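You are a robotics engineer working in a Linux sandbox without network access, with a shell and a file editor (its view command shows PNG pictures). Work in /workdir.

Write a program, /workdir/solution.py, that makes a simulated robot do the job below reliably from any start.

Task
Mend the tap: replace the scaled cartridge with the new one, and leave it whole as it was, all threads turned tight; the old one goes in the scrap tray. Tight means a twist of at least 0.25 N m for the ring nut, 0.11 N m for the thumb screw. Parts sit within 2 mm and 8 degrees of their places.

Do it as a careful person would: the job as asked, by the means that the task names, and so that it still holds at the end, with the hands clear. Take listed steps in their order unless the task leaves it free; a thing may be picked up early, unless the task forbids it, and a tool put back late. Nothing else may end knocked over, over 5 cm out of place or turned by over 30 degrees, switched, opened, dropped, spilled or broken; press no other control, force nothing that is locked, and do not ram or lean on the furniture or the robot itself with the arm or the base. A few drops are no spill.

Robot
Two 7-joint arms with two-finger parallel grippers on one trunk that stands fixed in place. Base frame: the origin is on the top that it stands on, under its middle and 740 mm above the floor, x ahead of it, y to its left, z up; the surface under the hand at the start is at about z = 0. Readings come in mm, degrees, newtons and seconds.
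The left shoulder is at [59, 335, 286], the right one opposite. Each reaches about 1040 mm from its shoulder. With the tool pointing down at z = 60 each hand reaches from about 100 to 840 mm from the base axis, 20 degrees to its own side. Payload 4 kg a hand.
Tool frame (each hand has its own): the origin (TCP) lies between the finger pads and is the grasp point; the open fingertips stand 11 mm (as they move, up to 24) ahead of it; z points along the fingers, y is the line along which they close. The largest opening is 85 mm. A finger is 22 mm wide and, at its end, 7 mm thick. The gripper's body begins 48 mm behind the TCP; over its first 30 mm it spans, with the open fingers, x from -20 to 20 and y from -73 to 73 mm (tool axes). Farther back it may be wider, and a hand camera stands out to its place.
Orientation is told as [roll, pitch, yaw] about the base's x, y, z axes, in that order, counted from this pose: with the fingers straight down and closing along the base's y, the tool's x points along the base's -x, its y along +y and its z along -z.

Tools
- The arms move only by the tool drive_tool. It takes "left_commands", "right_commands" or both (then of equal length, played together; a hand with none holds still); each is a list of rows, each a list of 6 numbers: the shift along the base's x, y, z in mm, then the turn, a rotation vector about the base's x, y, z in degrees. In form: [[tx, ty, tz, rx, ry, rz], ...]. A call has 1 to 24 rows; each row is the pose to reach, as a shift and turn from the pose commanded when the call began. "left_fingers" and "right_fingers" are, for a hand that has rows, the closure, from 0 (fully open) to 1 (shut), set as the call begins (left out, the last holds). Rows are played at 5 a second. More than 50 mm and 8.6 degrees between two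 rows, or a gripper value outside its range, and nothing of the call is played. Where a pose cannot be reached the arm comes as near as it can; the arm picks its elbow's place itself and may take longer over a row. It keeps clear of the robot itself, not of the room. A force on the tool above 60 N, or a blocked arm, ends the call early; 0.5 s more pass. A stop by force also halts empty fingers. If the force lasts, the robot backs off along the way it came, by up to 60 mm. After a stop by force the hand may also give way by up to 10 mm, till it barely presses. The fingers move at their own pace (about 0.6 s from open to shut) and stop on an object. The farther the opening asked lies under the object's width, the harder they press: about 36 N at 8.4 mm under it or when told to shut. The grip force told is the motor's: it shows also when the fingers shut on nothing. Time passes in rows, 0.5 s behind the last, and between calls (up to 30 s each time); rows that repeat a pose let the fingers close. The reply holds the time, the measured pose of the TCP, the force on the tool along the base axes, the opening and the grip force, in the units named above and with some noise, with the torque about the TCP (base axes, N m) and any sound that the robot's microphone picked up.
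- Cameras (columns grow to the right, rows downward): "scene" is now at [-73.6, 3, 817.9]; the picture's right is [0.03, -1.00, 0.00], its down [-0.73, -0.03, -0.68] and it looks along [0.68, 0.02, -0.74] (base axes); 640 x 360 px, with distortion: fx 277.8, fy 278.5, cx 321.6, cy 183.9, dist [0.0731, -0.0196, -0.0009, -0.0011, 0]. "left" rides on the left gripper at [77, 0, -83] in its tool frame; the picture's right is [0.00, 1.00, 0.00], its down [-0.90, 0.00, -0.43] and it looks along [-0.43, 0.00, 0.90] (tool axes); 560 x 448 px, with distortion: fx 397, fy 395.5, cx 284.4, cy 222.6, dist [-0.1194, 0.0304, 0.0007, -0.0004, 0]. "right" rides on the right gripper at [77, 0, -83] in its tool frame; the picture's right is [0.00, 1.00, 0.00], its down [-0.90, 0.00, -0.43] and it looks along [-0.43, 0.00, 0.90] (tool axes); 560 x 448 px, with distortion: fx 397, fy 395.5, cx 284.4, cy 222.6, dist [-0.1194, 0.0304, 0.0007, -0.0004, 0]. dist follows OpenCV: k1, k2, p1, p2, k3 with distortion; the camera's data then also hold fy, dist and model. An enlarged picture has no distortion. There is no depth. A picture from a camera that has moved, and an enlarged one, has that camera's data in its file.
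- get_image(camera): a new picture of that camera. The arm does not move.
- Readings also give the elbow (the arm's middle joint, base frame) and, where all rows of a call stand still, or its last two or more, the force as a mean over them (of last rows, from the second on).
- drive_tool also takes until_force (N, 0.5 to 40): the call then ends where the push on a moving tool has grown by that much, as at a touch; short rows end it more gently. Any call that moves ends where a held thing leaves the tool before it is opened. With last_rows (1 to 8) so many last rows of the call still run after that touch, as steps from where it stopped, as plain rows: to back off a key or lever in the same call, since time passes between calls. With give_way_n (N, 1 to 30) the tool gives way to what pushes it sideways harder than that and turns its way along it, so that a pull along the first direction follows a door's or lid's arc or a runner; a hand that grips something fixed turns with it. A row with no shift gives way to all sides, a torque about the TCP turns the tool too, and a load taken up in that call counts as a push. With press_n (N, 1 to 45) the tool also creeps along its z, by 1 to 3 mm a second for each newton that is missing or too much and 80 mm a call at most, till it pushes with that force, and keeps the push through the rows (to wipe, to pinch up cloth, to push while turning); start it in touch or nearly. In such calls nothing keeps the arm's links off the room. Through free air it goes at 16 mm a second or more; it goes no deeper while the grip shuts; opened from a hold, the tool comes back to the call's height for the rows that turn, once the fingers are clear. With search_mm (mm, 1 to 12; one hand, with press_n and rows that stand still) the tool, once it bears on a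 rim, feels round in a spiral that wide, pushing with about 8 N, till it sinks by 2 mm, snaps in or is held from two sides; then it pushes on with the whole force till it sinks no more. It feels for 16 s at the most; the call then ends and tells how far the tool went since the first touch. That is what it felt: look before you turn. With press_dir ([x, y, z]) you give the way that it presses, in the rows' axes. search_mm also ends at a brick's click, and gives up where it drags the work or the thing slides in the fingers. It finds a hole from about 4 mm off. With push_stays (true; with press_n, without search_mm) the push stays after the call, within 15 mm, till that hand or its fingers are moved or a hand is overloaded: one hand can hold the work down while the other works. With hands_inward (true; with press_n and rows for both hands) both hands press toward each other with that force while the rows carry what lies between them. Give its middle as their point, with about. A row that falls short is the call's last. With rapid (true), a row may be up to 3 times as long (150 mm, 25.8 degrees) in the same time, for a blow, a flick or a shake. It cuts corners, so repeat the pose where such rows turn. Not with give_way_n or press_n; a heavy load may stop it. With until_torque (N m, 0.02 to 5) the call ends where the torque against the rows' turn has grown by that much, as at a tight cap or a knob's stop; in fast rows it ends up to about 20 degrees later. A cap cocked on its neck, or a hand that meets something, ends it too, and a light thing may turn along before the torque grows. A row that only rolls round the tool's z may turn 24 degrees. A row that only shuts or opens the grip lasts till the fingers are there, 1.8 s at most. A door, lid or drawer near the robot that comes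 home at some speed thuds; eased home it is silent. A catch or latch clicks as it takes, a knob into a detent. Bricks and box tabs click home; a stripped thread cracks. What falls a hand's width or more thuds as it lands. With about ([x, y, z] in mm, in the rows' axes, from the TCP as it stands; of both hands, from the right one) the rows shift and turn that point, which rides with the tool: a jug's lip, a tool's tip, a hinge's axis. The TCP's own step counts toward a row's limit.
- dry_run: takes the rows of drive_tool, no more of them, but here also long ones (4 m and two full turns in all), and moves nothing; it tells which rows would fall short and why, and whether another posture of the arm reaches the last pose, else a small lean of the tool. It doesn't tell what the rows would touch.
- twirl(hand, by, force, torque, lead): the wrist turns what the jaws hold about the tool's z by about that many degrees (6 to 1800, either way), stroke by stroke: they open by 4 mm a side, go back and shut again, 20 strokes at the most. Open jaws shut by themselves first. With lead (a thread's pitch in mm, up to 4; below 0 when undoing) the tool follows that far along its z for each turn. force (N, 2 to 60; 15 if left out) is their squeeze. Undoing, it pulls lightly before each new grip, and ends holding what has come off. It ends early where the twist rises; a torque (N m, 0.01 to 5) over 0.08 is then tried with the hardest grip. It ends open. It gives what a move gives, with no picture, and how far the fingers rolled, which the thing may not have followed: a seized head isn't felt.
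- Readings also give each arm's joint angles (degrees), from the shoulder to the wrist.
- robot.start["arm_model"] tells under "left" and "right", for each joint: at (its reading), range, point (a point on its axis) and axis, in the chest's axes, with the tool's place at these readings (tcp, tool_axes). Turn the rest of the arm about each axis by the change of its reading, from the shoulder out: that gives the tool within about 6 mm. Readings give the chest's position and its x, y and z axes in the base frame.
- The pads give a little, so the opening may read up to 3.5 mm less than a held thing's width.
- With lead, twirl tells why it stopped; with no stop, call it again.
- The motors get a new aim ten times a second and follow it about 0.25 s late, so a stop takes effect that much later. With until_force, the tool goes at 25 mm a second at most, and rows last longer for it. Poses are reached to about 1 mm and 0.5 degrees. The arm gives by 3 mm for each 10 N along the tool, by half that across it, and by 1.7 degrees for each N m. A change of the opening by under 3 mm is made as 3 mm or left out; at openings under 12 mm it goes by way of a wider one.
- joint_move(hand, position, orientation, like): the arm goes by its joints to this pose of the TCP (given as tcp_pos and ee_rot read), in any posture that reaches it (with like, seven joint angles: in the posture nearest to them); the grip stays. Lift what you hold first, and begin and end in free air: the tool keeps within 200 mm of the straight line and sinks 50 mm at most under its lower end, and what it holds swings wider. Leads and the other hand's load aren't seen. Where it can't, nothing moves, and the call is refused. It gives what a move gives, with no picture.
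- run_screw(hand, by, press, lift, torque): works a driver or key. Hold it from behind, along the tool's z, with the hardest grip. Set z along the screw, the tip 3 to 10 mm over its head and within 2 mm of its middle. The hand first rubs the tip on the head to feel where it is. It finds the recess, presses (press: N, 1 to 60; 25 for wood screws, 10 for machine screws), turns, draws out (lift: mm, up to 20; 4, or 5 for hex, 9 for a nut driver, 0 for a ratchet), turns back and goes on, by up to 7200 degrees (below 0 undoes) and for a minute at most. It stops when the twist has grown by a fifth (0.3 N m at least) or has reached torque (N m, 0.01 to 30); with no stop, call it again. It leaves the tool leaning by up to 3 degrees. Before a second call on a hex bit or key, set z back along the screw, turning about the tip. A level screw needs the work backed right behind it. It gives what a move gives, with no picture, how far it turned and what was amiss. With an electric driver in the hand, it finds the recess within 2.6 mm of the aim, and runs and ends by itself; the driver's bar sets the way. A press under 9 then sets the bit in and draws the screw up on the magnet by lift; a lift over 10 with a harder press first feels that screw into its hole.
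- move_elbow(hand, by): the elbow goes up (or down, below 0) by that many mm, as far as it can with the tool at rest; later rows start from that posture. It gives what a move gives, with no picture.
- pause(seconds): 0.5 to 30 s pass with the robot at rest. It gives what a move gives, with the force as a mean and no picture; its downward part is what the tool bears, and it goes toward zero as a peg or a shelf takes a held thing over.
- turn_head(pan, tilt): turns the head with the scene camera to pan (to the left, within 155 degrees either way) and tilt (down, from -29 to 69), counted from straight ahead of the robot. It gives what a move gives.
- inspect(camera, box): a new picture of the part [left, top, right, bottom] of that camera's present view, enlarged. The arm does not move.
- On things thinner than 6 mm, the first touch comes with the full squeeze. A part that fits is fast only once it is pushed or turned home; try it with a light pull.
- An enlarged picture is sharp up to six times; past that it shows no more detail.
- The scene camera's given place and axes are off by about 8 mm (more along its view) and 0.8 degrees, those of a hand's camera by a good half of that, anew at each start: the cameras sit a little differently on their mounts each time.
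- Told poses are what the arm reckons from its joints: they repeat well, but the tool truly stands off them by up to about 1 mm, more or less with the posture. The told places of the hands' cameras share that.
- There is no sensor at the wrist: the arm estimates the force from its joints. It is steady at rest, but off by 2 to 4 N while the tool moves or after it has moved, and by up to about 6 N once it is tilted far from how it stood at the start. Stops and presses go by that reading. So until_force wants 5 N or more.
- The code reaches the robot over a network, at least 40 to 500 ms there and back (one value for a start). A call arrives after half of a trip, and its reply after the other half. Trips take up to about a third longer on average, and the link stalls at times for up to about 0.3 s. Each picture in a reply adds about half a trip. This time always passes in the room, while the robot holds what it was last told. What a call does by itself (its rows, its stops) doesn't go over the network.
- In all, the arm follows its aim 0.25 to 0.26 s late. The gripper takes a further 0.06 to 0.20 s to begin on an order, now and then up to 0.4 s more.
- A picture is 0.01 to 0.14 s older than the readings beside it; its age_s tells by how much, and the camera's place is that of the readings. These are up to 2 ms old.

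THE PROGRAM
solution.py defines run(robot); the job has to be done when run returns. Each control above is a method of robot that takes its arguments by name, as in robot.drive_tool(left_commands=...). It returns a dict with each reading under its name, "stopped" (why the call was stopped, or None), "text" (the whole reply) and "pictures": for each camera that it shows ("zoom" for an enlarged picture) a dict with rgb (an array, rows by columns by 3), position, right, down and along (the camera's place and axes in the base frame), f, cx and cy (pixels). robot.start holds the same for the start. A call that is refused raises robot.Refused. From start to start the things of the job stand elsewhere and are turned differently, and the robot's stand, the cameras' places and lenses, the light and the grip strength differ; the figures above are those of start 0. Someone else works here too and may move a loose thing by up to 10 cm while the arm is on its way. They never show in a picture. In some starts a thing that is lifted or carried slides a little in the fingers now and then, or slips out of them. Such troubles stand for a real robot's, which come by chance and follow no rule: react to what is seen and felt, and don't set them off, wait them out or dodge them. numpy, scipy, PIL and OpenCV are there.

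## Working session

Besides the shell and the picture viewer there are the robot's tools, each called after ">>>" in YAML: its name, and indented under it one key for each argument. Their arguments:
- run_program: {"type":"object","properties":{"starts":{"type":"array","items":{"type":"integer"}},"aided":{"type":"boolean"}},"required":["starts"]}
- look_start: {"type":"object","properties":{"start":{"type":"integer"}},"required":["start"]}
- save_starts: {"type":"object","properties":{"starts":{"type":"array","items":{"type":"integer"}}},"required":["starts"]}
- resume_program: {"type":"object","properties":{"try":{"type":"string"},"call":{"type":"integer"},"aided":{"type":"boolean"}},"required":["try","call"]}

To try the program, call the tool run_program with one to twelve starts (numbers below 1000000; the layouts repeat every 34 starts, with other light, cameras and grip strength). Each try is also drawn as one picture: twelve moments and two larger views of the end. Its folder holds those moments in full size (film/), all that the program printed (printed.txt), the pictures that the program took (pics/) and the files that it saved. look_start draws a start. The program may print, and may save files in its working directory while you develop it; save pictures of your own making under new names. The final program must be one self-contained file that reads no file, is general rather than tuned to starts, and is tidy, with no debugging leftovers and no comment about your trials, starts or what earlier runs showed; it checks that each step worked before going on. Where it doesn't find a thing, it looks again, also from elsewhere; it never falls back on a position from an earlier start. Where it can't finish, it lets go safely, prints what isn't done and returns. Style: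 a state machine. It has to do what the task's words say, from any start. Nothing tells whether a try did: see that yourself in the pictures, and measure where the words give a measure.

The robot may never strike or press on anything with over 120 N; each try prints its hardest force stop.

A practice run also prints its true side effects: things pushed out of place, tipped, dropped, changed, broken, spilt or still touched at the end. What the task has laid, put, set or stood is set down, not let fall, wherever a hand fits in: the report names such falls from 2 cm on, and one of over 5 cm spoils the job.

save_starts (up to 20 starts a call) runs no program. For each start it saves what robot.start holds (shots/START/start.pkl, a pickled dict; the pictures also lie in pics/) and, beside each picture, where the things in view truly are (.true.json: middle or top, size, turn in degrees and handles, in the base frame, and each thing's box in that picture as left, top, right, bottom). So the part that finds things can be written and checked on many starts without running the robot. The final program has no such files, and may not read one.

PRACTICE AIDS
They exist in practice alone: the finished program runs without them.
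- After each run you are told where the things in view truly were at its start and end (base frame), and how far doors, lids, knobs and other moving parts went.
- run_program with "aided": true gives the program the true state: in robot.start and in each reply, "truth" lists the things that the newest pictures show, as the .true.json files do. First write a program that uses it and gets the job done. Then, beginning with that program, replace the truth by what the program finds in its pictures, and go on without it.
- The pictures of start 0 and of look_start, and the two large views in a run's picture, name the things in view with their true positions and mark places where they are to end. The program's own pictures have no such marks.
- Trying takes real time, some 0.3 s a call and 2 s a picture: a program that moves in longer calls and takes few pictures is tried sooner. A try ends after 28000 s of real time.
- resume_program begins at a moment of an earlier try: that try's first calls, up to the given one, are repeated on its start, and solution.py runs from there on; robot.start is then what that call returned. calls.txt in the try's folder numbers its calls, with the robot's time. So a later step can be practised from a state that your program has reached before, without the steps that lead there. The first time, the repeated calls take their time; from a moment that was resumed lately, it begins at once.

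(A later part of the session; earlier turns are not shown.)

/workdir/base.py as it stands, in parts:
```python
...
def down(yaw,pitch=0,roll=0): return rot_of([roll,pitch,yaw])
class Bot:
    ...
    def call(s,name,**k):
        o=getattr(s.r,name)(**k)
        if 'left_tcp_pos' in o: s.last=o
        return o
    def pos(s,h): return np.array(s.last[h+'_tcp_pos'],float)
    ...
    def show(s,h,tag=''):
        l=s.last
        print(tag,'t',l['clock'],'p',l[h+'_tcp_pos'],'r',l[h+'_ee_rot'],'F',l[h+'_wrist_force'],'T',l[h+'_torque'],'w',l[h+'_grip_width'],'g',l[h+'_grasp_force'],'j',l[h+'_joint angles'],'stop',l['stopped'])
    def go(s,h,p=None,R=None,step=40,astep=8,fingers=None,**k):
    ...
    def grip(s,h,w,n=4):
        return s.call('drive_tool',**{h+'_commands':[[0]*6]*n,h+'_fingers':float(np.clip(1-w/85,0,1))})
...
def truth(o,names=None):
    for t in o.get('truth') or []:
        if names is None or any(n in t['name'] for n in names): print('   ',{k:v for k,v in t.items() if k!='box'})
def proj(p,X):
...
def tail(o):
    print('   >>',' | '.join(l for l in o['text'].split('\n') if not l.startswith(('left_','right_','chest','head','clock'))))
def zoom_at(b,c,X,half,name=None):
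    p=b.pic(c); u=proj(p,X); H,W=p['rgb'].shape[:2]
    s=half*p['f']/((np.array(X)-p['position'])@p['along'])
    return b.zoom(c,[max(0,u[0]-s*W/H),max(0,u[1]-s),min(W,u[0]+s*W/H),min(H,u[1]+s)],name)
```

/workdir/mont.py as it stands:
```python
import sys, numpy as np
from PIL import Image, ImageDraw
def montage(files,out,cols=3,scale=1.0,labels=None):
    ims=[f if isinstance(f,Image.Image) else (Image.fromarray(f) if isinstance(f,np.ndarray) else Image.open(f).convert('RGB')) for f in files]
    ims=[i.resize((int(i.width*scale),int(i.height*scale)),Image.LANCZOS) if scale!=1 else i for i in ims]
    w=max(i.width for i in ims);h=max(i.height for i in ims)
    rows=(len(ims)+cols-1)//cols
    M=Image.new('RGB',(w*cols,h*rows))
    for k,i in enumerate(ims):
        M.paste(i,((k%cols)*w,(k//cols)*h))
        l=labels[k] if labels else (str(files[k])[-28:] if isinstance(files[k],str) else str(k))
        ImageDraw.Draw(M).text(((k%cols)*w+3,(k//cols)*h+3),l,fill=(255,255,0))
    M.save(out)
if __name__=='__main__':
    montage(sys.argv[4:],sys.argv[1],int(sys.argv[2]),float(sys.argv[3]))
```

```bash
cd /workdir; cut -c1-330 runs/010_start0/printed.txt | head -24; tail -48 runs/010_start0/calls.txt | tr '\n' ';';  python3 mont.py my/m.png 3 1 $(ls runs/010_start0/pics/*zoom.png) $(ls runs/010_start0/pics/*right.png | head -3)
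```

```text
 t 470.6 p [719.1, -59.9, 220.0] r [44.6, 0.3, -90.1] F [-2.1, -0.9, -1.2] T [0.31, -0.32, 0.38] w 20.8 g 35.8 j [34.1, 37.8, 4.8, 86.7, 50.6, 24.1, 17.2] stop None
 t 472.5 p [850.6, -0.9, 119.3] r [45.0, -0.1, -90.0] F [-1.1, -1.5, -1.3] T [0.38, -0.08, 0.66] w 20.8 g 36.1 j [29.2, 63.5, -1.9, 52.0, 45.9, 31.5, 27.7] stop None
tray t 476.9 p [851.0, 0.3, 58.6] r [45.6, 0.1, -90.1] F [-0.5, -0.1, 1.6] T [0.17, 0.03, 0.37] w 20.8 g 35.7 j [31.4, 68.4, 3.6, 53.4, 47.9, 25.3, 20.5] stop stopped in row 19 (right hand): the force on the tool changed by as much as was asked; the commanded pose now lies on the row's line, as far along as the tool got
   >> right joints allow a turn about the tool's z of: [260.0, -160.0] | stopped in row 19 (right hand): the force on the tool changed by as much as was asked; the commanded pose now lies on the row's line, as far along as the tool got
   >> right joints allow a turn about the tool's z of: [260.0, -160.0]
   >> right joints allow a turn about the tool's z of: [270.0, -160.0]
    {'name': 'scaled cartridge', 'centre': [855.0, -1.0, 26.0], 'size': [30.0, 30.0, 71.0], 'yaw': 13.0, 'tilt': 75, 'foot_top_z': [2.0, 51.0]}
 t 488.4 p [531.5, -73.6, 66.7] r [-0.1, 0.0, -143.1] F [-0.9, -0.7, 0.9] T [0.08, -0.11, 0.07] w 45.6 g 0.1 j [22.3, 46.0, -10.4, 85.3, 9.7, 49.6, 1.1] stop None
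grip t 490.8 p [531.7, -73.6, 67.2] r [-0.1, 0.1, -143.1] F [-0.9, -0.6, 1.3] T [0.09, -0.11, 0.07] w 21.2 g 36.2 j [22.3, 45.9, -10.4, 85.3, 9.6, 49.6, 1.1] stop None
   >> right joints allow a turn about the tool's z of: [230.0, -210.0]
    {'name': 'new cartridge', 'centre': [531.0, -73.0, 36.0], 'size': [30.0, 30.0, 71.0], 'yaw': 127.0, 'tilt': 2, 'foot_top_z': [0.0, 72.0]}
 t 496.1 p [600.0, 29.4, 204.8] r [0.1, 0.2, -90.1] F [-1.7, -2.4, -0.4] T [0.28, -0.27, 0.27] w 21.2 g 36.7 j [26.9, 54.3, -21.0, 41.6, 16.9, 86.0, 49.3] stop None
    {'name': 'new cartridge', 'centre': [600.0, 30.0, 173.0], 'size': [30.0, 30.0, 71.0], 'yaw': -180.0, 'tilt': 2, 'foot_top_z': [138.0, 209.0]}
in t 499.7 p [600.2, 29.2, 186.0] r [0.1, 0.2, -90.0] F [-1.3, 0.6, 0.5] T [-0.07, -0.03, 0.3] w 21.2 g 35.7 j [26.6, 54.7, -20.9, 44.2, 16.9, 83.0, 48.9] stop stopped in row 14 (right hand): the force on the tool changed by as much as was asked; the commanded pose now lies on the row's line, as far along as the tool got
   >> right joints allow a turn about the tool's z of: [240.0, -140.0] | stopped in row 14 (right hand): the force on the tool changed by as much as was asked; the commanded pose now lies on the row's line, as far along as the tool got
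    {'name': 'new cartridge', 'centre': [600.0, 30.0, 155.0], 'size': [30.0, 30.0, 71.0], 'yaw': -180.0, 'tilt': 2, 'foot_top_z': [119.0, 191.0]}
press t 517.2 p [599.8, 29.4, 175.7] r [0.9, 0.2, -92.1] F [2.8, -0.8, 9.3] T [-0.04, -0.12, 0.15] w 20.8 g 35.4 j [26.8, 54.3, -19.8, 46.9, 16.6, 80.1, 46.4] stop None
   >> right joints allow a turn about the tool's z of: [240.0, -140.0] | the right tool went since the first touch: [-0.3, 0.2, -10.5]
    {'name': 'new cartridge', 'centre': [600.0, 30.0, 145.0], 'size': [30.0, 30.0, 71.0], 'yaw': -180.0, 'tilt': 2, 'foot_top_z': [109.0, 181.0]}
 t 520.1 p [599.8, 29.4, 175.7] r [0.9, 0.2, -92.2] F [-0.8, 0.6, 1.4] T [-0.1, 0.0, 0.02] w 50.4 g 0.0 j [26.9, 54.3, -19.8, 46.9, 16.6, 80.1, 46.4] stop None
   >> right joints allow a turn about the tool's z of: [240.0, -140.0]
    {'name': 'new cartridge', 'centre': [600.0, 30.0, 145.0], 'size': [30.0, 30.0, 71.0], 'yaw': -180.0, 'tilt': 2, 'foot_top_z': [109.0, 181.0]}
 t 530.6 p [399.8, -199.0, 25.8] r [0.1, -0.2, -90.1] F [-0.8, 0.2, 0.6] T [-0.02, -0.14, 0.15] w 44.0 g 36.2 j [11.1, 37.0, -13.7, 121.8, 21.6, 23.4, 47.8] stop None
nut on t 539.3 p [600.5, 29.7, 161.4] r [0.1, 0.2, -89.7] F [-1.7, -2.1, 0.3] T [0.21, -0.24, 0.29] w 44.0 g 35.4 j [26.3, 55.6, -20.9, 47.0, 17.4, 79.5, 48.6] stop stopped in row 11 (right hand): the force on the tool changed by as much as was asked; the commanded pose now lies on the row's line, as far along as the tool got
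148 467.2 s drive_tool;149 468.3 s pause;150 470.6 s drive_tool;151 472.5 s drive_tool;152 476.9 s drive_tool;153 477.0 s get_image;154 478.9 s drive_tool;155 480.6 s drive_tool;156 480.7 s get_image;157 482.8 s drive_tool;158 485.1 s drive_tool;159 486.7 s drive_tool;160 488.4 s drive_tool;161 488.5 s get_image;162 490.8 s drive_tool;163 490.9 s get_image;164 492.9 s drive_tool;165 495.1 s drive_tool;166 496.1 s drive_tool;167 496.3 s get_image;168 499.7 s drive_tool;169 499.9 s get_image;170 517.2 s drive_tool;171 517.3 s get_image;172 517.6 s get_image;173 517.8 s inspect;174 520.1 s drive_tool;175 521.3 s drive_tool;176 521.5 s get_image;177 521.7 s get_image;178 521.9 s inspect;179 524.5 s drive_tool;180 526.3 s drive_tool;181 528.4 s drive_tool;182 530.6 s drive_tool;183 532.6 s drive_tool;184 535.2 s drive_tool;185 536.4 s drive_tool;186 539.3 s drive_tool;187 539.4 s get_image;188 605.3 s twirl;189 605.4 s get_image;190 666.6 s twirl;191 666.7 s get_image;192 727.6 s twirl;193 727.7 s get_image;194 728.0 s get_image;195 728.2 s inspect;
```

View /workdir/my/m.png

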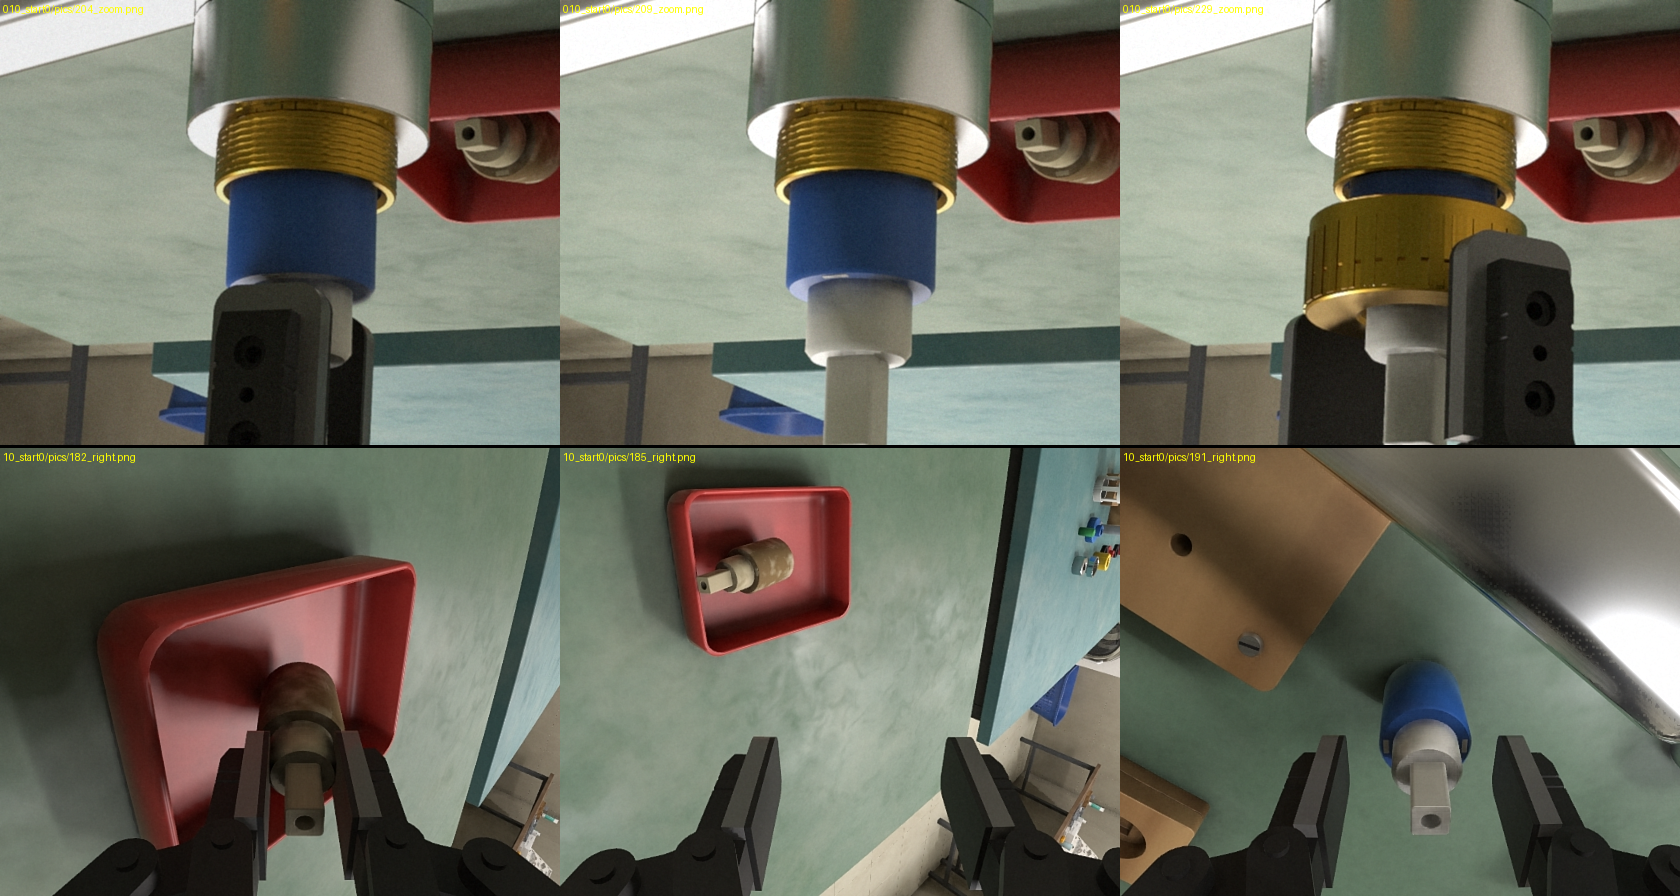

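```bash
cd /workdir; cat > e8.py <<'E'
def run(robot):
    b=Bot(robot); h='right'
    b.call('pause',seconds=0.5)
    R=down(-90); T=np.array([600,30,0.])
    Z=lambda z:T+[0,0,z]
    for z in range(184,152,-3):
        o=b.go(h,Z(z),R,step=1.5); b.show(h,f'in {z}'); 
        if 'heard' in o['text']: tail(o)
        truth(robot.get_image(camera='left'),['new'])
        if b.last['right_wrist_force'][2]>28: break
    zoom_at(b,'left',Z(135),45)
E
cat base.py e8.py > solution.py; sed -i "s/'stop',l\['stopped'\])/'stop',str(l['stopped'])[:75])/" base.py; sed -i "s/if k!='box'})/if k not in('box','size')})/; s/'chest','head','clock'/'chest','head','clock','right joints','left joints'/" base.py; cat base.py e8.py > solution.py
```

```text
(no output)
```

>>> resume_program:
  try: "010_start0"
  call: 168
  aided: true

```text
start 0: the program ran to its end; ended at 521 s after 25 calls; force stops 0; side effects: mt new is still touched; picture: runs/011_start0/film.png
truly, at the start (base frame, mm): new cartridge middle [532.0, -74.0, 36.0], turned 127.0 degrees; mixer handle middle [600.0, -3.0, 162.0], turned 0.0 degrees; dome cover middle [600.0, 30.0, 131.0], turned 0.0 degrees; thumb screw middle [600.0, 30.0, 169.0], turned 0.0 degrees; scrap top [890.0, 0.0, 4.0], turned 0.0 degrees; tap leaflet middle [616.0, 346.0, 133.0], turned 3.0 degrees; cartridge holder middle [385.0, 0.0, 9.0], turned 0.0 degrees
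truly, at the end (base frame, mm): new cartridge middle [600.0, 30.0, 128.0], turned -179.0 degrees; mixer handle middle [499.0, -233.0, 13.0], turned 0.0 degrees; ring nut middle [400.0, -199.0, 10.0], turned 178.0 degrees; dome cover middle [599.0, -200.0, 15.0], turned 0.0 degrees; thumb screw middle [499.0, -200.0, 20.0], turned 2.0 degrees; scaled cartridge middle [855.0, -1.0, 26.0], turned 13.0 degrees; cartridge holder middle [385.0, 0.0, 9.0], turned 0.0 degrees; tap leaflet middle [616.0, 346.0, 133.0], turned 3.0 degrees; scrap tray middle [883.0, -1.0, 15.0], turned 1.0 degrees
0.06, 0.24] w 20.8 g 35.7 j [26.9, 55.3, -20.7, 43.9, 17.0, 83.0, 48.9] stop None
    {'name': 'new cartridge', 'centre': [600.0, 31.0, 150.0], 'yaw': -179.0, 'tilt': 2, 'foot_top_z': [113.0, 186.0]}
in 175 t 508.4 p [600.6, 30.8, 178.6] r [0.0, 0.4, -89.9] F [-2.4, -2.0, 16.8] T [0.12, 0.17, 0.2] w 20.8 g 36.1 j [26.5, 55.1, -20.9, 44.8, 16.9, 82.0, 48.9] stop None
    {'name': 'new cartridge', 'centre': [600.0, 31.0, 147.0], 'yaw': -179.0, 'tilt': 2, 'foot_top_z': [111.0, 183.0]}
in 172 t 510.4 p [600.5, 31.0, 171.6] r [0.4, 0.0, -90.0] F [-2.2, -0.5, 17.1] T [0.07, 0.03, 0.35] w 20.8 g 36.1 j [26.8, 55.2, -20.6, 45.8, 17.2, 80.9, 48.4] stop None
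    {'name': 'new cartridge', 'centre': [600.0, 31.0, 140.0], 'yaw': -179.0, 'tilt': 3, 'foot_top_z': [104.0, 177.0]}
in 169 t 511.9 p [600.5, 30.9, 169.1] r [0.2, 0.1, -89.9] F [-0.7, 0.9, 17.3] T [0.18, 0.07, 0.14] w 20.8 g 35.6 j [26.6, 55.5, -20.7, 45.8, 17.1, 80.7, 48.6] stop None
    {'name': 'new cartridge', 'centre': [600.0, 31.0, 138.0], 'yaw': -179.0, 'tilt': 3, 'foot_top_z': [101.0, 174.0]}
in 166 t 513.5 p [600.3, 30.0, 165.6] r [-0.1, 0.3, -89.9] F [-1.7, 0.9, 14.5] T [0.09, -0.11, 0.19] w 20.8 g 36.2 j [26.3, 55.6, -20.8, 46.2, 16.9, 80.3, 48.7] stop None
    {'name': 'new cartridge', 'centre': [600.0, 30.0, 134.0], 'yaw': -179.0, 'tilt': 2, 'foot_top_z': [98.0, 171.0]}
in 163 t 515.0 p [599.9, 30.0, 163.9] r [-0.1, 0.1, -90.0] F [0.8, 1.2, 16.7] T [0.23, 0.02, 0.17] w 20.8 g 35.5 j [26.5, 55.7, -20.6, 46.3, 17.1, 80.3, 48.6] stop None
    {'name': 'new cartridge', 'centre': [600.0, 30.0, 133.0], 'yaw': -179.0, 'tilt': 3, 'foot_top_z': [96.0, 169.0]}
in 160 t 516.6 p [600.5, 30.1, 162.1] r [-0.3, 0.0, -90.0] F [-2.9, 0.6, 21.4] T [-0.01, 0.09, 0.27] w 20.8 g 36.1 j [26.5, 56.0, -20.6, 46.0, 17.0, 80.5, 48.7] stop None
    {'name': 'new cartridge', 'centre': [600.0, 30.0, 131.0], 'yaw': -179.0, 'tilt': 2, 'foot_top_z': [95.0, 167.0]}
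in 157 t 518.5 p [600.0, 29.7, 159.7] r [0.5, 0.1, -90.1] F [-2.7, -1.2, 23.6] T [0.17, -0.04, 0.21] w 20.8 g 35.7 j [26.4, 55.4, -20.5, 47.8, 17.3, 78.6, 48.1] stop None
    {'name': 'new cartridge', 'centre': [600.0, 30.0, 129.0], 'yaw': -179.0, 'tilt': 1, 'foot_top_z': [93.0, 165.0]}
in 154 t 520.3 p [600.4, 29.5, 156.1] r [0.0, -0.4, -90.2] F [-3.1, -1.6, 27.3] T [0.03, 0.08, 0.37] w 20.8 g 35.8 j [26.7, 56.2, -20.2, 46.7, 17.3, 79.6, 48.1] stop None
    {'name': 'new cartridge', 'centre': [600.0, 30.0, 128.0], 'yaw': -179.0, 'tilt': 0, 'foot_top_z': [93.0, 164.0]}
```

```bash
cd /workdir; cut -c1-140 runs/011_start0/printed.txt
```

```text
in 184 t 502.1 p [600.1, 29.2, 186.1] r [0.1, 0.1, -90.1] F [-2.2, -1.4, 3.3] T [-0.11, 0.02, 0.34] w 21.2 g 35.5 j [26.7, 54.8, -20.8, 44.0
    {'name': 'new cartridge', 'centre': [600.0, 30.0, 155.0], 'yaw': -180.0, 'tilt': 2, 'foot_top_z': [119.0, 191.0]}
in 181 t 504.0 p [600.1, 30.7, 185.6] r [0.1, -0.3, -89.9] F [-3.8, -3.0, 9.1] T [0.03, 0.01, 0.23] w 20.8 g 36.1 j [27.1, 55.2, -20.6, 43.3
    {'name': 'new cartridge', 'centre': [600.0, 31.0, 154.0], 'yaw': -179.0, 'tilt': 2, 'foot_top_z': [118.0, 190.0]}
in 178 t 506.3 p [600.4, 31.1, 181.2] r [0.0, 0.0, -89.9] F [-2.6, 0.3, 14.6] T [-0.24, 0.06, 0.24] w 20.8 g 35.7 j [26.9, 55.3, -20.7, 43.9
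    {'name': 'new cartridge', 'centre': [600.0, 31.0, 150.0], 'yaw': -179.0, 'tilt': 2, 'foot_top_z': [113.0, 186.0]}
in 175 t 508.4 p [600.6, 30.8, 178.6] r [0.0, 0.4, -89.9] F [-2.4, -2.0, 16.8] T [0.12, 0.17, 0.2] w 20.8 g 36.1 j [26.5, 55.1, -20.9, 44.8,
    {'name': 'new cartridge', 'centre': [600.0, 31.0, 147.0], 'yaw': -179.0, 'tilt': 2, 'foot_top_z': [111.0, 183.0]}
in 172 t 510.4 p [600.5, 31.0, 171.6] r [0.4, 0.0, -90.0] F [-2.2, -0.5, 17.1] T [0.07, 0.03, 0.35] w 20.8 g 36.1 j [26.8, 55.2, -20.6, 45.8
    {'name': 'new cartridge', 'centre': [600.0, 31.0, 140.0], 'yaw': -179.0, 'tilt': 3, 'foot_top_z': [104.0, 177.0]}
in 169 t 511.9 p [600.5, 30.9, 169.1] r [0.2, 0.1, -89.9] F [-0.7, 0.9, 17.3] T [0.18, 0.07, 0.14] w 20.8 g 35.6 j [26.6, 55.5, -20.7, 45.8,
    {'name': 'new cartridge', 'centre': [600.0, 31.0, 138.0], 'yaw': -179.0, 'tilt': 3, 'foot_top_z': [101.0, 174.0]}
in 166 t 513.5 p [600.3, 30.0, 165.6] r [-0.1, 0.3, -89.9] F [-1.7, 0.9, 14.5] T [0.09, -0.11, 0.19] w 20.8 g 36.2 j [26.3, 55.6, -20.8, 46.
    {'name': 'new cartridge', 'centre': [600.0, 30.0, 134.0], 'yaw': -179.0, 'tilt': 2, 'foot_top_z': [98.0, 171.0]}
in 163 t 515.0 p [599.9, 30.0, 163.9] r [-0.1, 0.1, -90.0] F [0.8, 1.2, 16.7] T [0.23, 0.02, 0.17] w 20.8 g 35.5 j [26.5, 55.7, -20.6, 46.3,
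    {'name': 'new cartridge', 'centre': [600.0, 30.0, 133.0], 'yaw': -179.0, 'tilt': 3, 'foot_top_z': [96.0, 169.0]}
in 160 t 516.6 p [600.5, 30.1, 162.1] r [-0.3, 0.0, -90.0] F [-2.9, 0.6, 21.4] T [-0.01, 0.09, 0.27] w 20.8 g 36.1 j [26.5, 56.0, -20.6, 46.
    {'name': 'new cartridge', 'centre': [600.0, 30.0, 131.0], 'yaw': -179.0, 'tilt': 2, 'foot_top_z': [95.0, 167.0]}
in 157 t 518.5 p [600.0, 29.7, 159.7] r [0.5, 0.1, -90.1] F [-2.7, -1.2, 23.6] T [0.17, -0.04, 0.21] w 20.8 g 35.7 j [26.4, 55.4, -20.5, 47.
    {'name': 'new cartridge', 'centre': [600.0, 30.0, 129.0], 'yaw': -179.0, 'tilt': 1, 'foot_top_z': [93.0, 165.0]}
in 154 t 520.3 p [600.4, 29.5, 156.1] r [0.0, -0.4, -90.2] F [-3.1, -1.6, 27.3] T [0.03, 0.08, 0.37] w 20.8 g 35.8 j [26.7, 56.2, -20.2, 46.
    {'name': 'new cartridge', 'centre': [600.0, 30.0, 128.0], 'yaw': -179.0, 'tilt': 0, 'foot_top_z': [93.0, 164.0]}
```

```bash
cd /workdir; tail -3 runs/011_start0/calls.txt; cat > e9.py <<'E'
def run(robot):
    b=Bot(robot); h='right'
    b.call('pause',seconds=0.5)
    R=down(-90); T=np.array([600,30,0.])
    Z=lambda z:T+[0,0,z]
    def tr(*n): truth(robot.get_image(camera='left'),n)
    o=b.call('drive_tool',right_commands=[[0]*6]*10,press_n=40); b.show(h,'press'); tail(o); tr('new')
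    b.go(h,Z(160),R);b.show(h)
    o=b.grip(h,50); b.show(h); tail(o)
    b.go(h,Z(240),R); tr('new')
    # nut
    b.go(h,[400,-199,240],R); b.grip(h,65); b.go(h,[400,-199,26],R); b.grip(h,0,6); b.show(h)
    b.go(h,[400,-199,240],R); b.go(h,Z(240),R); b.go(h,Z(170),R)
    o=b.go(h,Z(140),R,step=1.5,until_force=6); b.show(h,'nut on'); tail(o); tr('nut')
    for k in range(3):
        o=b.call('twirl',hand=h,by=1800,force=30,lead=1.5,torque=0.4); b.show(h,'twirl'); tail(o); tr('nut')
        if o['stopped']: break
    zoom_at(b,'left',Z(135),45)
    b.go(h,b.pos(h)+[0,0,60]); b.go(h,Z(240),R)
    # dome
    b.go(h,[599,-200,240],R); b.grip(h,75); b.go(h,[599,-200,27],R); b.grip(h,0,6); b.show(h)
    b.go(h,[599,-200,240],R); b.go(h,Z(240),R); b.go(h,Z(170),R)
    o=b.go(h,Z(138),R,step=1.5,until_force=6); b.show(h,'dome on'); tail(o); tr('dome')
    o=b.call('drive_tool',right_commands=[[0]*6]*10,press_n=25); b.show(h,'press'); tail(o); tr('dome')
    b.go(h,Z(143),R);b.show(h)
    o=b.grip(h,75); b.go(h,Z(240),R); tr('dome')
    # handle
    b.go(h,[499,-200,240],R); b.grip(h,60); b.go(h,[499,-200,26],R); b.grip(h,0,6); b.show(h)
    b.go(h,[499,-200,240],R); b.go(h,Z(240),R); b.go(h,Z(198),R); tr('handle','thumb')
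    o=b.go(h,Z(170),R,step=1.5,until_force=6); b.show(h,'handle on'); tail(o); tr('handle','thumb')
    o=b.grip(h,60); b.go(h,Z(196),R); tr('handle','thumb')
    zoom_at(b,'left',Z(165),45)
    b.grip(h,36)
    for k in range(3):
        o=b.call('twirl',hand=h,by=1800,force=20,lead=0.7,torque=0.18); b.show(h,'twirl'); tail(o); tr('handle','thumb')
        if o['stopped']: break
    zoom_at(b,'left',Z(165),45)
    b.go(h,b.pos(h)+[0,0,60])
E
cat base.py e9.py > solution.py
```

```text
191 520.5 s get_image
192 520.7 s get_image
193 520.9 s inspect
```

>>> resume_program:
  try: "011_start0"
  call: 191
  aided: true

```text
start 0: the program ran to its end; ended at 813 s after 62 calls; force stops 0; side effects: none; picture: runs/012_start0/film.png
truly, at the start (base frame, mm): new cartridge middle [532.0, -74.0, 36.0], turned 127.0 degrees; mixer handle middle [600.0, -3.0, 162.0], turned 0.0 degrees; dome cover middle [600.0, 30.0, 131.0], turned 0.0 degrees; thumb screw middle [600.0, 30.0, 169.0], turned 0.0 degrees; scrap top [890.0, 0.0, 4.0], turned 0.0 degrees; tap leaflet middle [616.0, 346.0, 133.0], turned 3.0 degrees; cartridge holder middle [385.0, 0.0, 9.0], turned 0.0 degrees
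truly, at the end (base frame, mm): mixer handle middle [601.0, -4.0, 162.0], turned 1.0 degrees; dome cover middle [600.0, 30.0, 132.0], turned 1.0 degrees; thumb screw middle [600.0, 30.0, 169.0], turned -4.0 degrees; scaled cartridge middle [855.0, -1.0, 26.0], turned 13.0 degrees; cartridge holder middle [385.0, 0.0, 9.0], turned 0.0 degrees; tap leaflet middle [616.0, 346.0, 133.0], turned 3.0 degrees; scrap tray middle [883.0, -1.0, 15.0], turned 1.0 degrees
.9, 134.7] r [0.2, 0.0, -90.0] F [-0.9, 2.6, 12.1] T [0.21, 0.08, 0.1] w 50.8 g 35.9 j [28.3, 56.3, -15.1, 49.3, 13.1, 75.6, 49.9] stop None
    {'name': 'dome cover', 'centre': [600.0, 30.0, 132.0], 'yaw': 1.0, 'tilt': 0, 'foot_top_z': [117.0, 147.0]}
 t 681.8 p [499.1, -200.3, 25.9] r [0.1, 0.2, -90.2] F [-0.1, -0.4, 0.9] T [-0.03, 0.15, 0.16] w 38.0 g 35.9 j [7.4, 43.4, -13.2, 103.7, 15.7, 34.5, 59.7] stop None
    {'name': 'mixer handle', 'centre': [600.0, -3.0, 186.0], 'yaw': 1.0, 'tilt': 0, 'foot_top_z': [173.0, 199.0]}
    {'name': 'thumb screw', 'centre': [600.0, 30.0, 193.0], 'yaw': 2.0, 'tilt': 0, 'foot_top_z': [181.0, 205.0]}
handle on t 692.5 p [600.1, 29.1, 174.7] r [-0.1, -0.1, -90.1] F [-0.3, -0.9, 1.4] T [0.04, -0.12, 0.21] w 38.0 g 35.9 j [27.9, 54.9, -16.8, 45.1, 13.9, 81.6, 50.0] stop stopped in row 20 (right hand): the force on the tool changed by as much as
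   >> stopped in row 20 (right hand): the force on the tool changed by as much as was asked; the commanded pose now lies on the row's line, as far along as the tool got
    {'name': 'mixer handle', 'centre': [600.0, -3.0, 162.0], 'yaw': 1.0, 'tilt': 0, 'foot_top_z': [149.0, 175.0]}
    {'name': 'thumb screw', 'centre': [600.0, 30.0, 172.0], 'yaw': 2.0, 'tilt': 0, 'foot_top_z': [160.0, 184.0]}
    {'name': 'mixer handle', 'centre': [600.0, -4.0, 160.0], 'yaw': 1.0, 'tilt': 3, 'foot_top_z': [144.0, 176.0]}
    {'name': 'thumb screw', 'centre': [600.0, 30.0, 172.0], 'yaw': 2.0, 'tilt': 0, 'foot_top_z': [160.0, 184.0]}
twirl t 759.7 p [600.8, 29.8, 194.4] r [0.0, 0.0, 50.1] F [-2.0, 0.4, 0.0] T [-0.01, -0.35, 0.18] w 29.6 g 0.0 j [41.7, 53.9, 24.8, 43.7, -19.9, 85.4, -154.7] stop None
   >> fingers rolled: 940.0 | strokes: 6
    {'name': 'mixer handle', 'centre': [601.0, -4.0, 160.0], 'yaw': 1.0, 'tilt': 3, 'foot_top_z': [144.0, 176.0]}
    {'name': 'thumb screw', 'centre': [600.0, 30.0, 170.0], 'yaw': 144.0, 'tilt': 0, 'foot_top_z': [158.0, 182.0]}
twirl t 811.0 p [600.1, 30.2, 193.5] r [0.3, -0.1, 136.9] F [-2.1, -0.4, 0.4] T [0.06, -0.28, 0.02] w 30.4 g 0.1 j [36.3, 53.5, 8.5, 42.6, -6.9, 84.6, -73.6] stop the twist at the wrist rose to the torque asked for
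   >> fingers rolled: 501.0 | strokes: 5 | stopped: the twist at the wrist rose to the torque asked for
    {'name': 'mixer handle', 'centre': [601.0, -4.0, 162.0], 'yaw': 1.0, 'tilt': 0, 'foot_top_z': [149.0, 175.0]}
    {'name': 'thumb screw', 'centre': [600.0, 30.0, 169.0], 'yaw': -4.0, 'tilt': 0, 'foot_top_z': [157.0, 181.0]}
```

```bash
cd /workdir; sed 's/ j \[.*\] stop/ stop/' runs/012_start0/printed.txt | cut -c1-220; python3 mont.py my/m.png 3 1 $(ls runs/012_start0/pics/*zoom.png)
```

```text
press t 524.3 p [600.5, 29.0, 156.2] r [0.2, -0.3, -90.2] F [-6.3, -4.5, 40.7] T [-0.04, 0.28, 0.44] w 20.8 g 35.7 stop None
   >> 
    {'name': 'new cartridge', 'centre': [600.0, 30.0, 128.0], 'yaw': -179.0, 'tilt': 0, 'foot_top_z': [93.0, 164.0]}
 t 525.6 p [600.6, 29.0, 156.1] r [0.0, -0.2, -90.2] F [-5.8, -4.5, 35.6] T [0.03, -0.08, 0.23] w 20.8 g 35.6 stop None
 t 528.0 p [600.6, 29.0, 156.0] r [-0.1, -0.2, -90.2] F [-0.4, -1.1, 0.6] T [-0.02, 0.1, 0.29] w 50.4 g 0.0 stop None
   >> 
    {'name': 'new cartridge', 'centre': [600.0, 30.0, 129.0], 'yaw': -179.0, 'tilt': 0, 'foot_top_z': [93.0, 164.0]}
 t 538.1 p [399.7, -199.6, 25.4] r [0.1, 0.0, -90.0] F [0.2, -1.4, 0.8] T [0.25, 0.17, 0.17] w 44.0 g 35.5 stop None
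nut on t 548.1 p [600.5, 29.8, 149.3] r [0.0, 0.0, -90.0] F [0.2, -1.3, 1.7] T [0.08, -0.07, 0.14] w 44.0 g 36.4 stop stopped in row 18 (right hand): the force on the tool changed by as much as
   >> stopped in row 18 (right hand): the force on the tool changed by as much as was asked; the commanded pose now lies on the row's line, as far along as the tool got
    {'name': 'ring nut', 'centre': [600.0, 30.0, 133.0], 'yaw': 178.0, 'tilt': 0, 'foot_top_z': [123.0, 142.0]}
twirl t 614.0 p [600.7, 30.1, 145.9] r [0.2, -0.2, 39.9] F [-0.7, -1.4, 0.4] T [0.17, -0.07, 0.16] w 66.4 g 0.0 stop None
   >> fingers rolled: 950.0 | strokes: 6
    {'name': 'ring nut', 'centre': [600.0, 30.0, 129.0], 'yaw': -53.0, 'tilt': 0, 'foot_top_z': [120.0, 139.0]}
twirl t 640.9 p [600.5, 29.6, 145.5] r [-0.2, 0.0, 144.1] F [-0.2, -1.1, 0.2] T [0.28, -0.07, 0.04] w 65.6 g 0.1 stop the twist at the wrist rose to the torque asked for
   >> fingers rolled: 126.0 | strokes: 3 | stopped: the twist at the wrist rose to the torque asked for
    {'name': 'ring nut', 'centre': [600.0, 30.0, 129.0], 'yaw': 179.0, 'tilt': 0, 'foot_top_z': [119.0, 138.0]}
 t 654.8 p [598.6, -199.6, 26.6] r [-0.1, -0.3, -90.0] F [-0.1, -1.3, 1.5] T [0.29, -0.12, 0.11] w 50.8 g 35.2 stop None
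dome on t 665.1 p [600.2, 30.0, 144.0] r [0.0, -0.1, -90.1] F [-1.2, -1.0, 1.5] T [0.12, 0.06, 0.06] w 50.8 g 34.8 stop stopped in row 21 (right hand): the force on the tool changed by as much as
   >> stopped in row 21 (right hand): the force on the tool changed by as much as was asked; the commanded pose now lies on the row's line, as far along as the tool got
    {'name': 'dome cover', 'centre': [600.0, 30.0, 132.0], 'yaw': 0.0, 'tilt': 0, 'foot_top_z': [117.0, 148.0]}
press t 667.9 p [600.4, 31.8, 134.7] r [0.3, 0.4, -90.1] F [-6.3, -3.3, 24.3] T [0.17, -0.02, 0.09] w 50.8 g 35.9 stop None
   >> 
    {'name': 'dome cover', 'centre': [600.0, 30.0, 132.0], 'yaw': 1.0, 'tilt': 0, 'foot_top_z': [117.0, 147.0]}
 t 669.1 p [600.5, 31.9, 134.7] r [0.2, 0.0, -90.0] F [-0.9, 2.6, 12.1] T [0.21, 0.08, 0.1] w 50.8 g 35.9 stop None
    {'name': 'dome cover', 'centre': [600.0, 30.0, 132.0], 'yaw': 1.0, 'tilt': 0, 'foot_top_z': [117.0, 147.0]}
 t 681.8 p [499.1, -200.3, 25.9] r [0.1, 0.2, -90.2] F [-0.1, -0.4, 0.9] T [-0.03, 0.15, 0.16] w 38.0 g 35.9 stop None
    {'name': 'mixer handle', 'centre': [600.0, -3.0, 186.0], 'yaw': 1.0, 'tilt': 0, 'foot_top_z': [173.0, 199.0]}
    {'name': 'thumb screw', 'centre': [600.0, 30.0, 193.0], 'yaw': 2.0, 'tilt': 0, 'foot_top_z': [181.0, 205.0]}
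handle on t 692.5 p [600.1, 29.1, 174.7] r [-0.1, -0.1, -90.1] F [-0.3, -0.9, 1.4] T [0.04, -0.12, 0.21] w 38.0 g 35.9 stop stopped in row 20 (right hand): the force on the tool changed by as much as
   >> stopped in row 20 (right hand): the force on the tool changed by as much as was asked; the commanded pose now lies on the row's line, as far along as the tool got
    {'name': 'mixer handle', 'centre': [600.0, -3.0, 162.0], 'yaw': 1.0, 'tilt': 0, 'foot_top_z': [149.0, 175.0]}
    {'name': 'thumb screw', 'centre': [600.0, 30.0, 172.0], 'yaw': 2.0, 'tilt': 0, 'foot_top_z': [160.0, 184.0]}
    {'name': 'mixer handle', 'centre': [600.0, -4.0, 160.0], 'yaw': 1.0, 'tilt': 3, 'foot_top_z': [144.0, 176.0]}
    {'name': 'thumb screw', 'centre': [600.0, 30.0, 172.0], 'yaw': 2.0, 'tilt': 0, 'foot_top_z': [160.0, 184.0]}
twirl t 759.7 p [600.8, 29.8, 194.4] r [0.0, 0.0, 50.1] F [-2.0, 0.4, 0.0] T [-0.01, -0.35, 0.18] w 29.6 g 0.0 stop None
   >> fingers rolled: 940.0 | strokes: 6
    {'name': 'mixer handle', 'centre': [601.0, -4.0, 160.0], 'yaw': 1.0, 'tilt': 3, 'foot_top_z': [144.0, 176.0]}
    {'name': 'thumb screw', 'centre': [600.0, 30.0, 170.0], 'yaw': 144.0, 'tilt': 0, 'foot_top_z': [158.0, 182.0]}
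twirl t 811.0 p [600.1, 30.2, 193.5] r [0.3, -0.1, 136.9] F [-2.1, -0.4, 0.4] T [0.06, -0.28, 0.02] w 30.4 g 0.1 stop the twist at the wrist rose to the torque asked for
   >> fingers rolled: 501.0 | strokes: 5 | stopped: the twist at the wrist rose to the torque asked for
    {'name': 'mixer handle', 'centre': [601.0, -4.0, 162.0], 'yaw': 1.0, 'tilt': 0, 'foot_top_z': [149.0, 175.0]}
    {'name': 'thumb screw', 'centre': [600.0, 30.0, 169.0], 'yaw': -4.0, 'tilt': 0, 'foot_top_z': [157.0, 181.0]}
```

View /workdir/my/m.png

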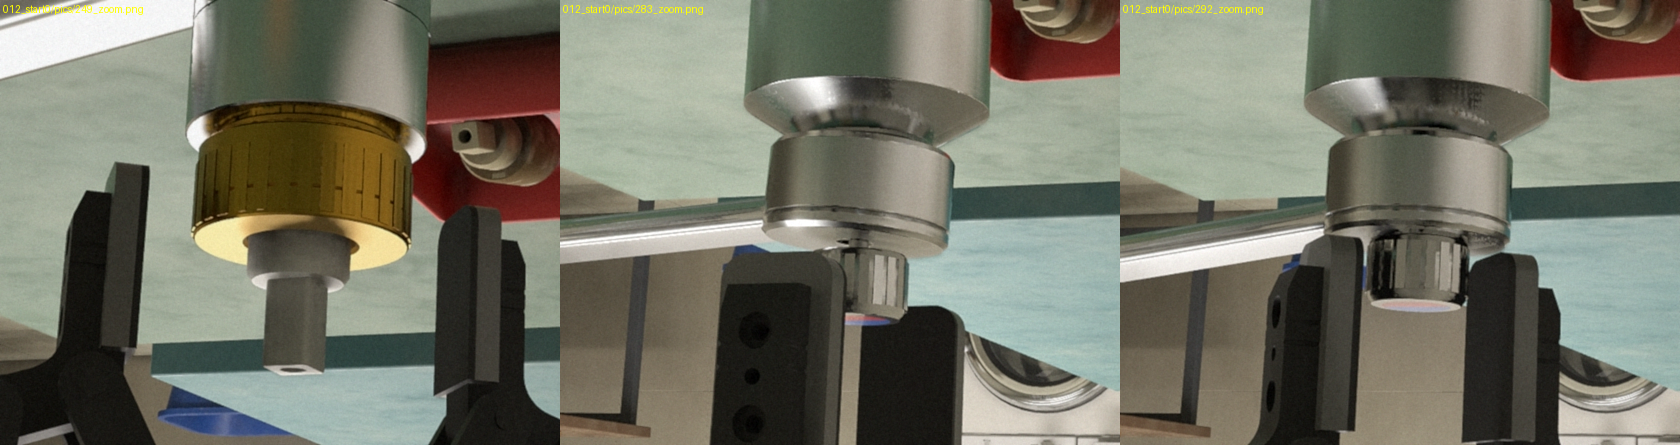

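```bash
cd /workdir; grep -n twirl runs/012_start0/calls.txt; sed -n 224,236p runs/012_start0/calls.txt | tr '\n' ';'; cat > e10.py <<'E'
def run(robot):
    b=Bot(robot); h='right'
    b.call('pause',seconds=0.5); b.show(h)
    def yaw(n):
        o=robot.get_image(camera='left')
        return [(t['yaw'],t['foot_top_z'][0]) for t in o['truth'] if n in t['name']]
    b.grip(h,0,6); b.show(h,'grip'); print(yaw('nut'))
    for d in [-1]*4+[-2]*8+[-4]*6:
        o=b.call('drive_tool',right_commands=[[0,0,0,0,0,d]]*3)
        print(d,b.last['right_ee_rot'][2],b.last['right_torque'],b.last['right_wrist_force'],yaw('nut'),'heard' in o['text'] and o['text'].split('heard')[1])
    for d in [1]*4+[2]*6+[4]*4:
        o=b.call('drive_tool',right_commands=[[0,0,0,0,0,d]]*3)
        print(d,b.last['right_ee_rot'][2],b.last['right_torque'],b.last['right_wrist_force'],yaw('nut'),'heard' in o['text'] and o['text'].split('heard')[1])
E
cat base.py e10.py > solution.py
```

```text
45:45 139.7 s twirl
51:51 214.0 s twirl
99:99 321.0 s twirl
101:101 376.6 s twirl
103:103 415.1 s twirl
208:208 614.0 s twirl
210:210 640.9 s twirl
247:247 759.7 s twirl
249:249 811.0 s twirl
224 665.2 s get_image;225 667.9 s drive_tool;226 668.0 s get_image;227 669.1 s drive_tool;228 671.4 s drive_tool;229 672.9 s drive_tool;230 673.0 s get_image;231 675.5 s drive_tool;232 677.3 s drive_tool;233 679.4 s drive_tool;234 681.8 s drive_tool;235 683.8 s drive_tool;236 686.1 s drive_tool;
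```

>>> resume_program:
  try: "012_start0"
  call: 210
  aided: true

```text
start 0: the program ran to its end; ended at 693 s after 67 calls; force stops 0; side effects: mt nut is still touched; picture: runs/013_start0/film.png
truly, at the start (base frame, mm): new cartridge middle [532.0, -74.0, 36.0], turned 127.0 degrees; mixer handle middle [600.0, -3.0, 162.0], turned 0.0 degrees; dome cover middle [600.0, 30.0, 131.0], turned 0.0 degrees; thumb screw middle [600.0, 30.0, 169.0], turned 0.0 degrees; scrap top [890.0, 0.0, 4.0], turned 0.0 degrees; tap leaflet middle [616.0, 346.0, 133.0], turned 3.0 degrees; cartridge holder middle [385.0, 0.0, 9.0], turned 0.0 degrees
truly, at the end (base frame, mm): new cartridge middle [600.0, 30.0, 129.0], turned -179.0 degrees; mixer handle middle [499.0, -233.0, 13.0], turned 0.0 degrees; ring nut middle [600.0, 30.0, 129.0], turned 179.0 degrees; dome cover middle [599.0, -200.0, 15.0], turned 0.0 degrees; thumb screw middle [499.0, -200.0, 20.0], turned 2.0 degrees; scaled cartridge middle [855.0, -1.0, 26.0], turned 13.0 degrees; cartridge holder middle [385.0, 0.0, 9.0], turned 0.0 degrees; tap leaflet middle [616.0, 346.0, 133.0], turned 3.0 degrees; scrap tray middle [883.0, -1.0, 15.0], turned 1.0 degrees
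, 0.3] T [0.28, -0.08, 0.04] w 65.6 g 0.1 j [36.1, 54.5, 7.0, 49.3, -5.9, 76.2, -66.5] stop None
grip t 644.1 p [600.7, 29.8, 145.2] r [-0.2, 0.0, 144.2] F [-0.7, -1.4, 0.4] T [0.54, -0.38, 0.14] w 43.2 g 35.7 j [36.1, 54.5, 7.0, 49.3, -5.9, 76.3, -66.4] stop None
[(179.0, 119.0)]
-1 143.9 [0.01, 0.15, 0.35] [-0.4, -1.0, 1.8] [(179.0, 119.0)] False
-1 143.0 [-0.04, 0.11, 0.43] [-0.6, -0.9, 0.7] [(178.0, 119.0)] False
-1 142.1 [0.35, -0.4, 0.75] [-1.2, -1.8, 0.0] [(178.0, 119.0)] False
-1 141.1 [0.37, -0.37, 0.72] [-1.7, -1.4, -0.1] [(178.0, 119.0)] False
-2 139.2 [-0.05, 0.28, 0.67] [-0.2, -1.5, 2.4] [(178.0, 119.0)] False
-2 136.8 [0.04, 0.07, 0.64] [-0.4, -0.7, -0.5] [(177.0, 119.0)] False
-2 134.7 [0.12, -0.02, 0.51] [0.5, -0.7, 1.7] [(177.0, 119.0)] False
-2 132.6 [0.32, -0.33, 0.32] [-0.5, 0.4, -0.1] [(177.0, 119.0)] False
-2 130.7 [0.02, 0.26, 0.35] [1.3, 1.5, 0.6] [(177.0, 119.0)] False
-2 128.4 [0.19, -0.19, 0.37] [-1.0, 0.5, -0.3] [(177.0, 119.0)] False
-2 126.4 [0.26, -0.17, 0.42] [0.1, -1.0, 0.8] [(177.0, 119.0)] False
-2 124.6 [0.35, -0.18, 0.06] [0.3, -0.9, 2.5] [(177.0, 119.0)] False
-4 120.3 [0.33, -0.6, 0.27] [-2.4, -1.8, 0.7] [(177.0, 119.0)] False
-4 116.9 [-0.14, -0.23, 0.54] [-1.0, 0.0, 0.5] [(177.0, 119.0)] False
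-4 112.6 [0.13, 0.26, 0.34] [-0.5, -1.2, 0.0] [(176.0, 119.0)] False
-4 108.7 [0.02, -0.03, 0.48] [-3.7, -2.7, 0.9] [(176.0, 119.0)] False
-4 104.7 [0.01, 0.4, 0.21] [0.2, 0.8, 1.3] [(176.0, 119.0)] False
-4 100.3 [0.14, -0.54, -0.02] [-3.6, -2.6, 1.0] [(176.0, 119.0)] False
1 100.4 [-0.09, 0.14, -0.33] [-1.4, -3.0, 0.0] [(176.0, 119.0)] False
1 101.2 [-0.37, 0.24, -0.3] [0.3, -1.6, 1.3] [(177.0, 119.0)] False
1 102.0 [-0.11, 0.18, -0.4] [0.9, -0.1, 1.4] [(177.0, 119.0)] False
1 103.1 [-0.03, 0.08, -0.36] [-1.7, -1.1, 1.1] [(177.0, 119.0)] False
2 105.4 [0.05, -0.24, -0.39] [-1.3, -0.2, 0.2] [(178.0, 119.0)] False
2 107.4 [0.11, 0.07, -0.37] [-0.1, -0.8, 0.8] [(178.0, 119.0)] False
2 109.8 [0.13, 0.26, -0.06] [-0.1, -1.0, 0.2] [(178.0, 119.0)] False
2 111.5 [-0.02, -0.29, -0.2] [-1.6, -0.9, 1.5] [(178.0, 119.0)] False
2 113.7 [-0.11, 0.28, -0.04] [-0.1, -0.2, 2.0] [(178.0, 119.0)] False
2 115.7 [0.32, -0.29, -0.11] [-1.4, -1.1, 0.6] [(179.0, 119.0)] False
4 119.6 [-0.03, 0.15, -0.13] [-0.1, -1.0, 1.0] [(179.0, 119.0)] False
4 123.5 [-0.1, 0.32, -0.13] [-0.2, 0.2, 2.9] [(179.0, 119.0)] False
4 127.5 [0.08, -0.32, -0.28] [-0.8, -0.2, 1.1] [(179.0, 119.0)] False
4 131.4 [0.2, -0.46, -0.11] [-1.0, 0.5, 1.6] [(179.0, 119.0)] False
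```

```bash
cd /workdir; sed 's/ j \[.*\] stop/ stop/' runs/013_start0/printed.txt | cut -c1-220
```

```text
 t 642.1 p [600.7, 29.7, 145.2] r [-0.2, 0.0, 144.1] F [-0.4, -1.1, 0.3] T [0.28, -0.08, 0.04] w 65.6 g 0.1 stop None
grip t 644.1 p [600.7, 29.8, 145.2] r [-0.2, 0.0, 144.2] F [-0.7, -1.4, 0.4] T [0.54, -0.38, 0.14] w 43.2 g 35.7 stop None
[(179.0, 119.0)]
-1 143.9 [0.01, 0.15, 0.35] [-0.4, -1.0, 1.8] [(179.0, 119.0)] False
-1 143.0 [-0.04, 0.11, 0.43] [-0.6, -0.9, 0.7] [(178.0, 119.0)] False
-1 142.1 [0.35, -0.4, 0.75] [-1.2, -1.8, 0.0] [(178.0, 119.0)] False
-1 141.1 [0.37, -0.37, 0.72] [-1.7, -1.4, -0.1] [(178.0, 119.0)] False
-2 139.2 [-0.05, 0.28, 0.67] [-0.2, -1.5, 2.4] [(178.0, 119.0)] False
-2 136.8 [0.04, 0.07, 0.64] [-0.4, -0.7, -0.5] [(177.0, 119.0)] False
-2 134.7 [0.12, -0.02, 0.51] [0.5, -0.7, 1.7] [(177.0, 119.0)] False
-2 132.6 [0.32, -0.33, 0.32] [-0.5, 0.4, -0.1] [(177.0, 119.0)] False
-2 130.7 [0.02, 0.26, 0.35] [1.3, 1.5, 0.6] [(177.0, 119.0)] False
-2 128.4 [0.19, -0.19, 0.37] [-1.0, 0.5, -0.3] [(177.0, 119.0)] False
-2 126.4 [0.26, -0.17, 0.42] [0.1, -1.0, 0.8] [(177.0, 119.0)] False
-2 124.6 [0.35, -0.18, 0.06] [0.3, -0.9, 2.5] [(177.0, 119.0)] False
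-4 120.3 [0.33, -0.6, 0.27] [-2.4, -1.8, 0.7] [(177.0, 119.0)] False
-4 116.9 [-0.14, -0.23, 0.54] [-1.0, 0.0, 0.5] [(177.0, 119.0)] False
-4 112.6 [0.13, 0.26, 0.34] [-0.5, -1.2, 0.0] [(176.0, 119.0)] False
-4 108.7 [0.02, -0.03, 0.48] [-3.7, -2.7, 0.9] [(176.0, 119.0)] False
-4 104.7 [0.01, 0.4, 0.21] [0.2, 0.8, 1.3] [(176.0, 119.0)] False
-4 100.3 [0.14, -0.54, -0.02] [-3.6, -2.6, 1.0] [(176.0, 119.0)] False
1 100.4 [-0.09, 0.14, -0.33] [-1.4, -3.0, 0.0] [(176.0, 119.0)] False
1 101.2 [-0.37, 0.24, -0.3] [0.3, -1.6, 1.3] [(177.0, 119.0)] False
1 102.0 [-0.11, 0.18, -0.4] [0.9, -0.1, 1.4] [(177.0, 119.0)] False
1 103.1 [-0.03, 0.08, -0.36] [-1.7, -1.1, 1.1] [(177.0, 119.0)] False
2 105.4 [0.05, -0.24, -0.39] [-1.3, -0.2, 0.2] [(178.0, 119.0)] False
2 107.4 [0.11, 0.07, -0.37] [-0.1, -0.8, 0.8] [(178.0, 119.0)] False
2 109.8 [0.13, 0.26, -0.06] [-0.1, -1.0, 0.2] [(178.0, 119.0)] False
2 111.5 [-0.02, -0.29, -0.2] [-1.6, -0.9, 1.5] [(178.0, 119.0)] False
2 113.7 [-0.11, 0.28, -0.04] [-0.1, -0.2, 2.0] [(178.0, 119.0)] False
2 115.7 [0.32, -0.29, -0.11] [-1.4, -1.1, 0.6] [(179.0, 119.0)] False
4 119.6 [-0.03, 0.15, -0.13] [-0.1, -1.0, 1.0] [(179.0, 119.0)] False
4 123.5 [-0.1, 0.32, -0.13] [-0.2, 0.2, 2.9] [(179.0, 119.0)] False
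4 127.5 [0.08, -0.32, -0.28] [-0.8, -0.2, 1.1] [(179.0, 119.0)] False
4 131.4 [0.2, -0.46, -0.11] [-1.0, 0.5, 1.6] [(179.0, 119.0)] False
```

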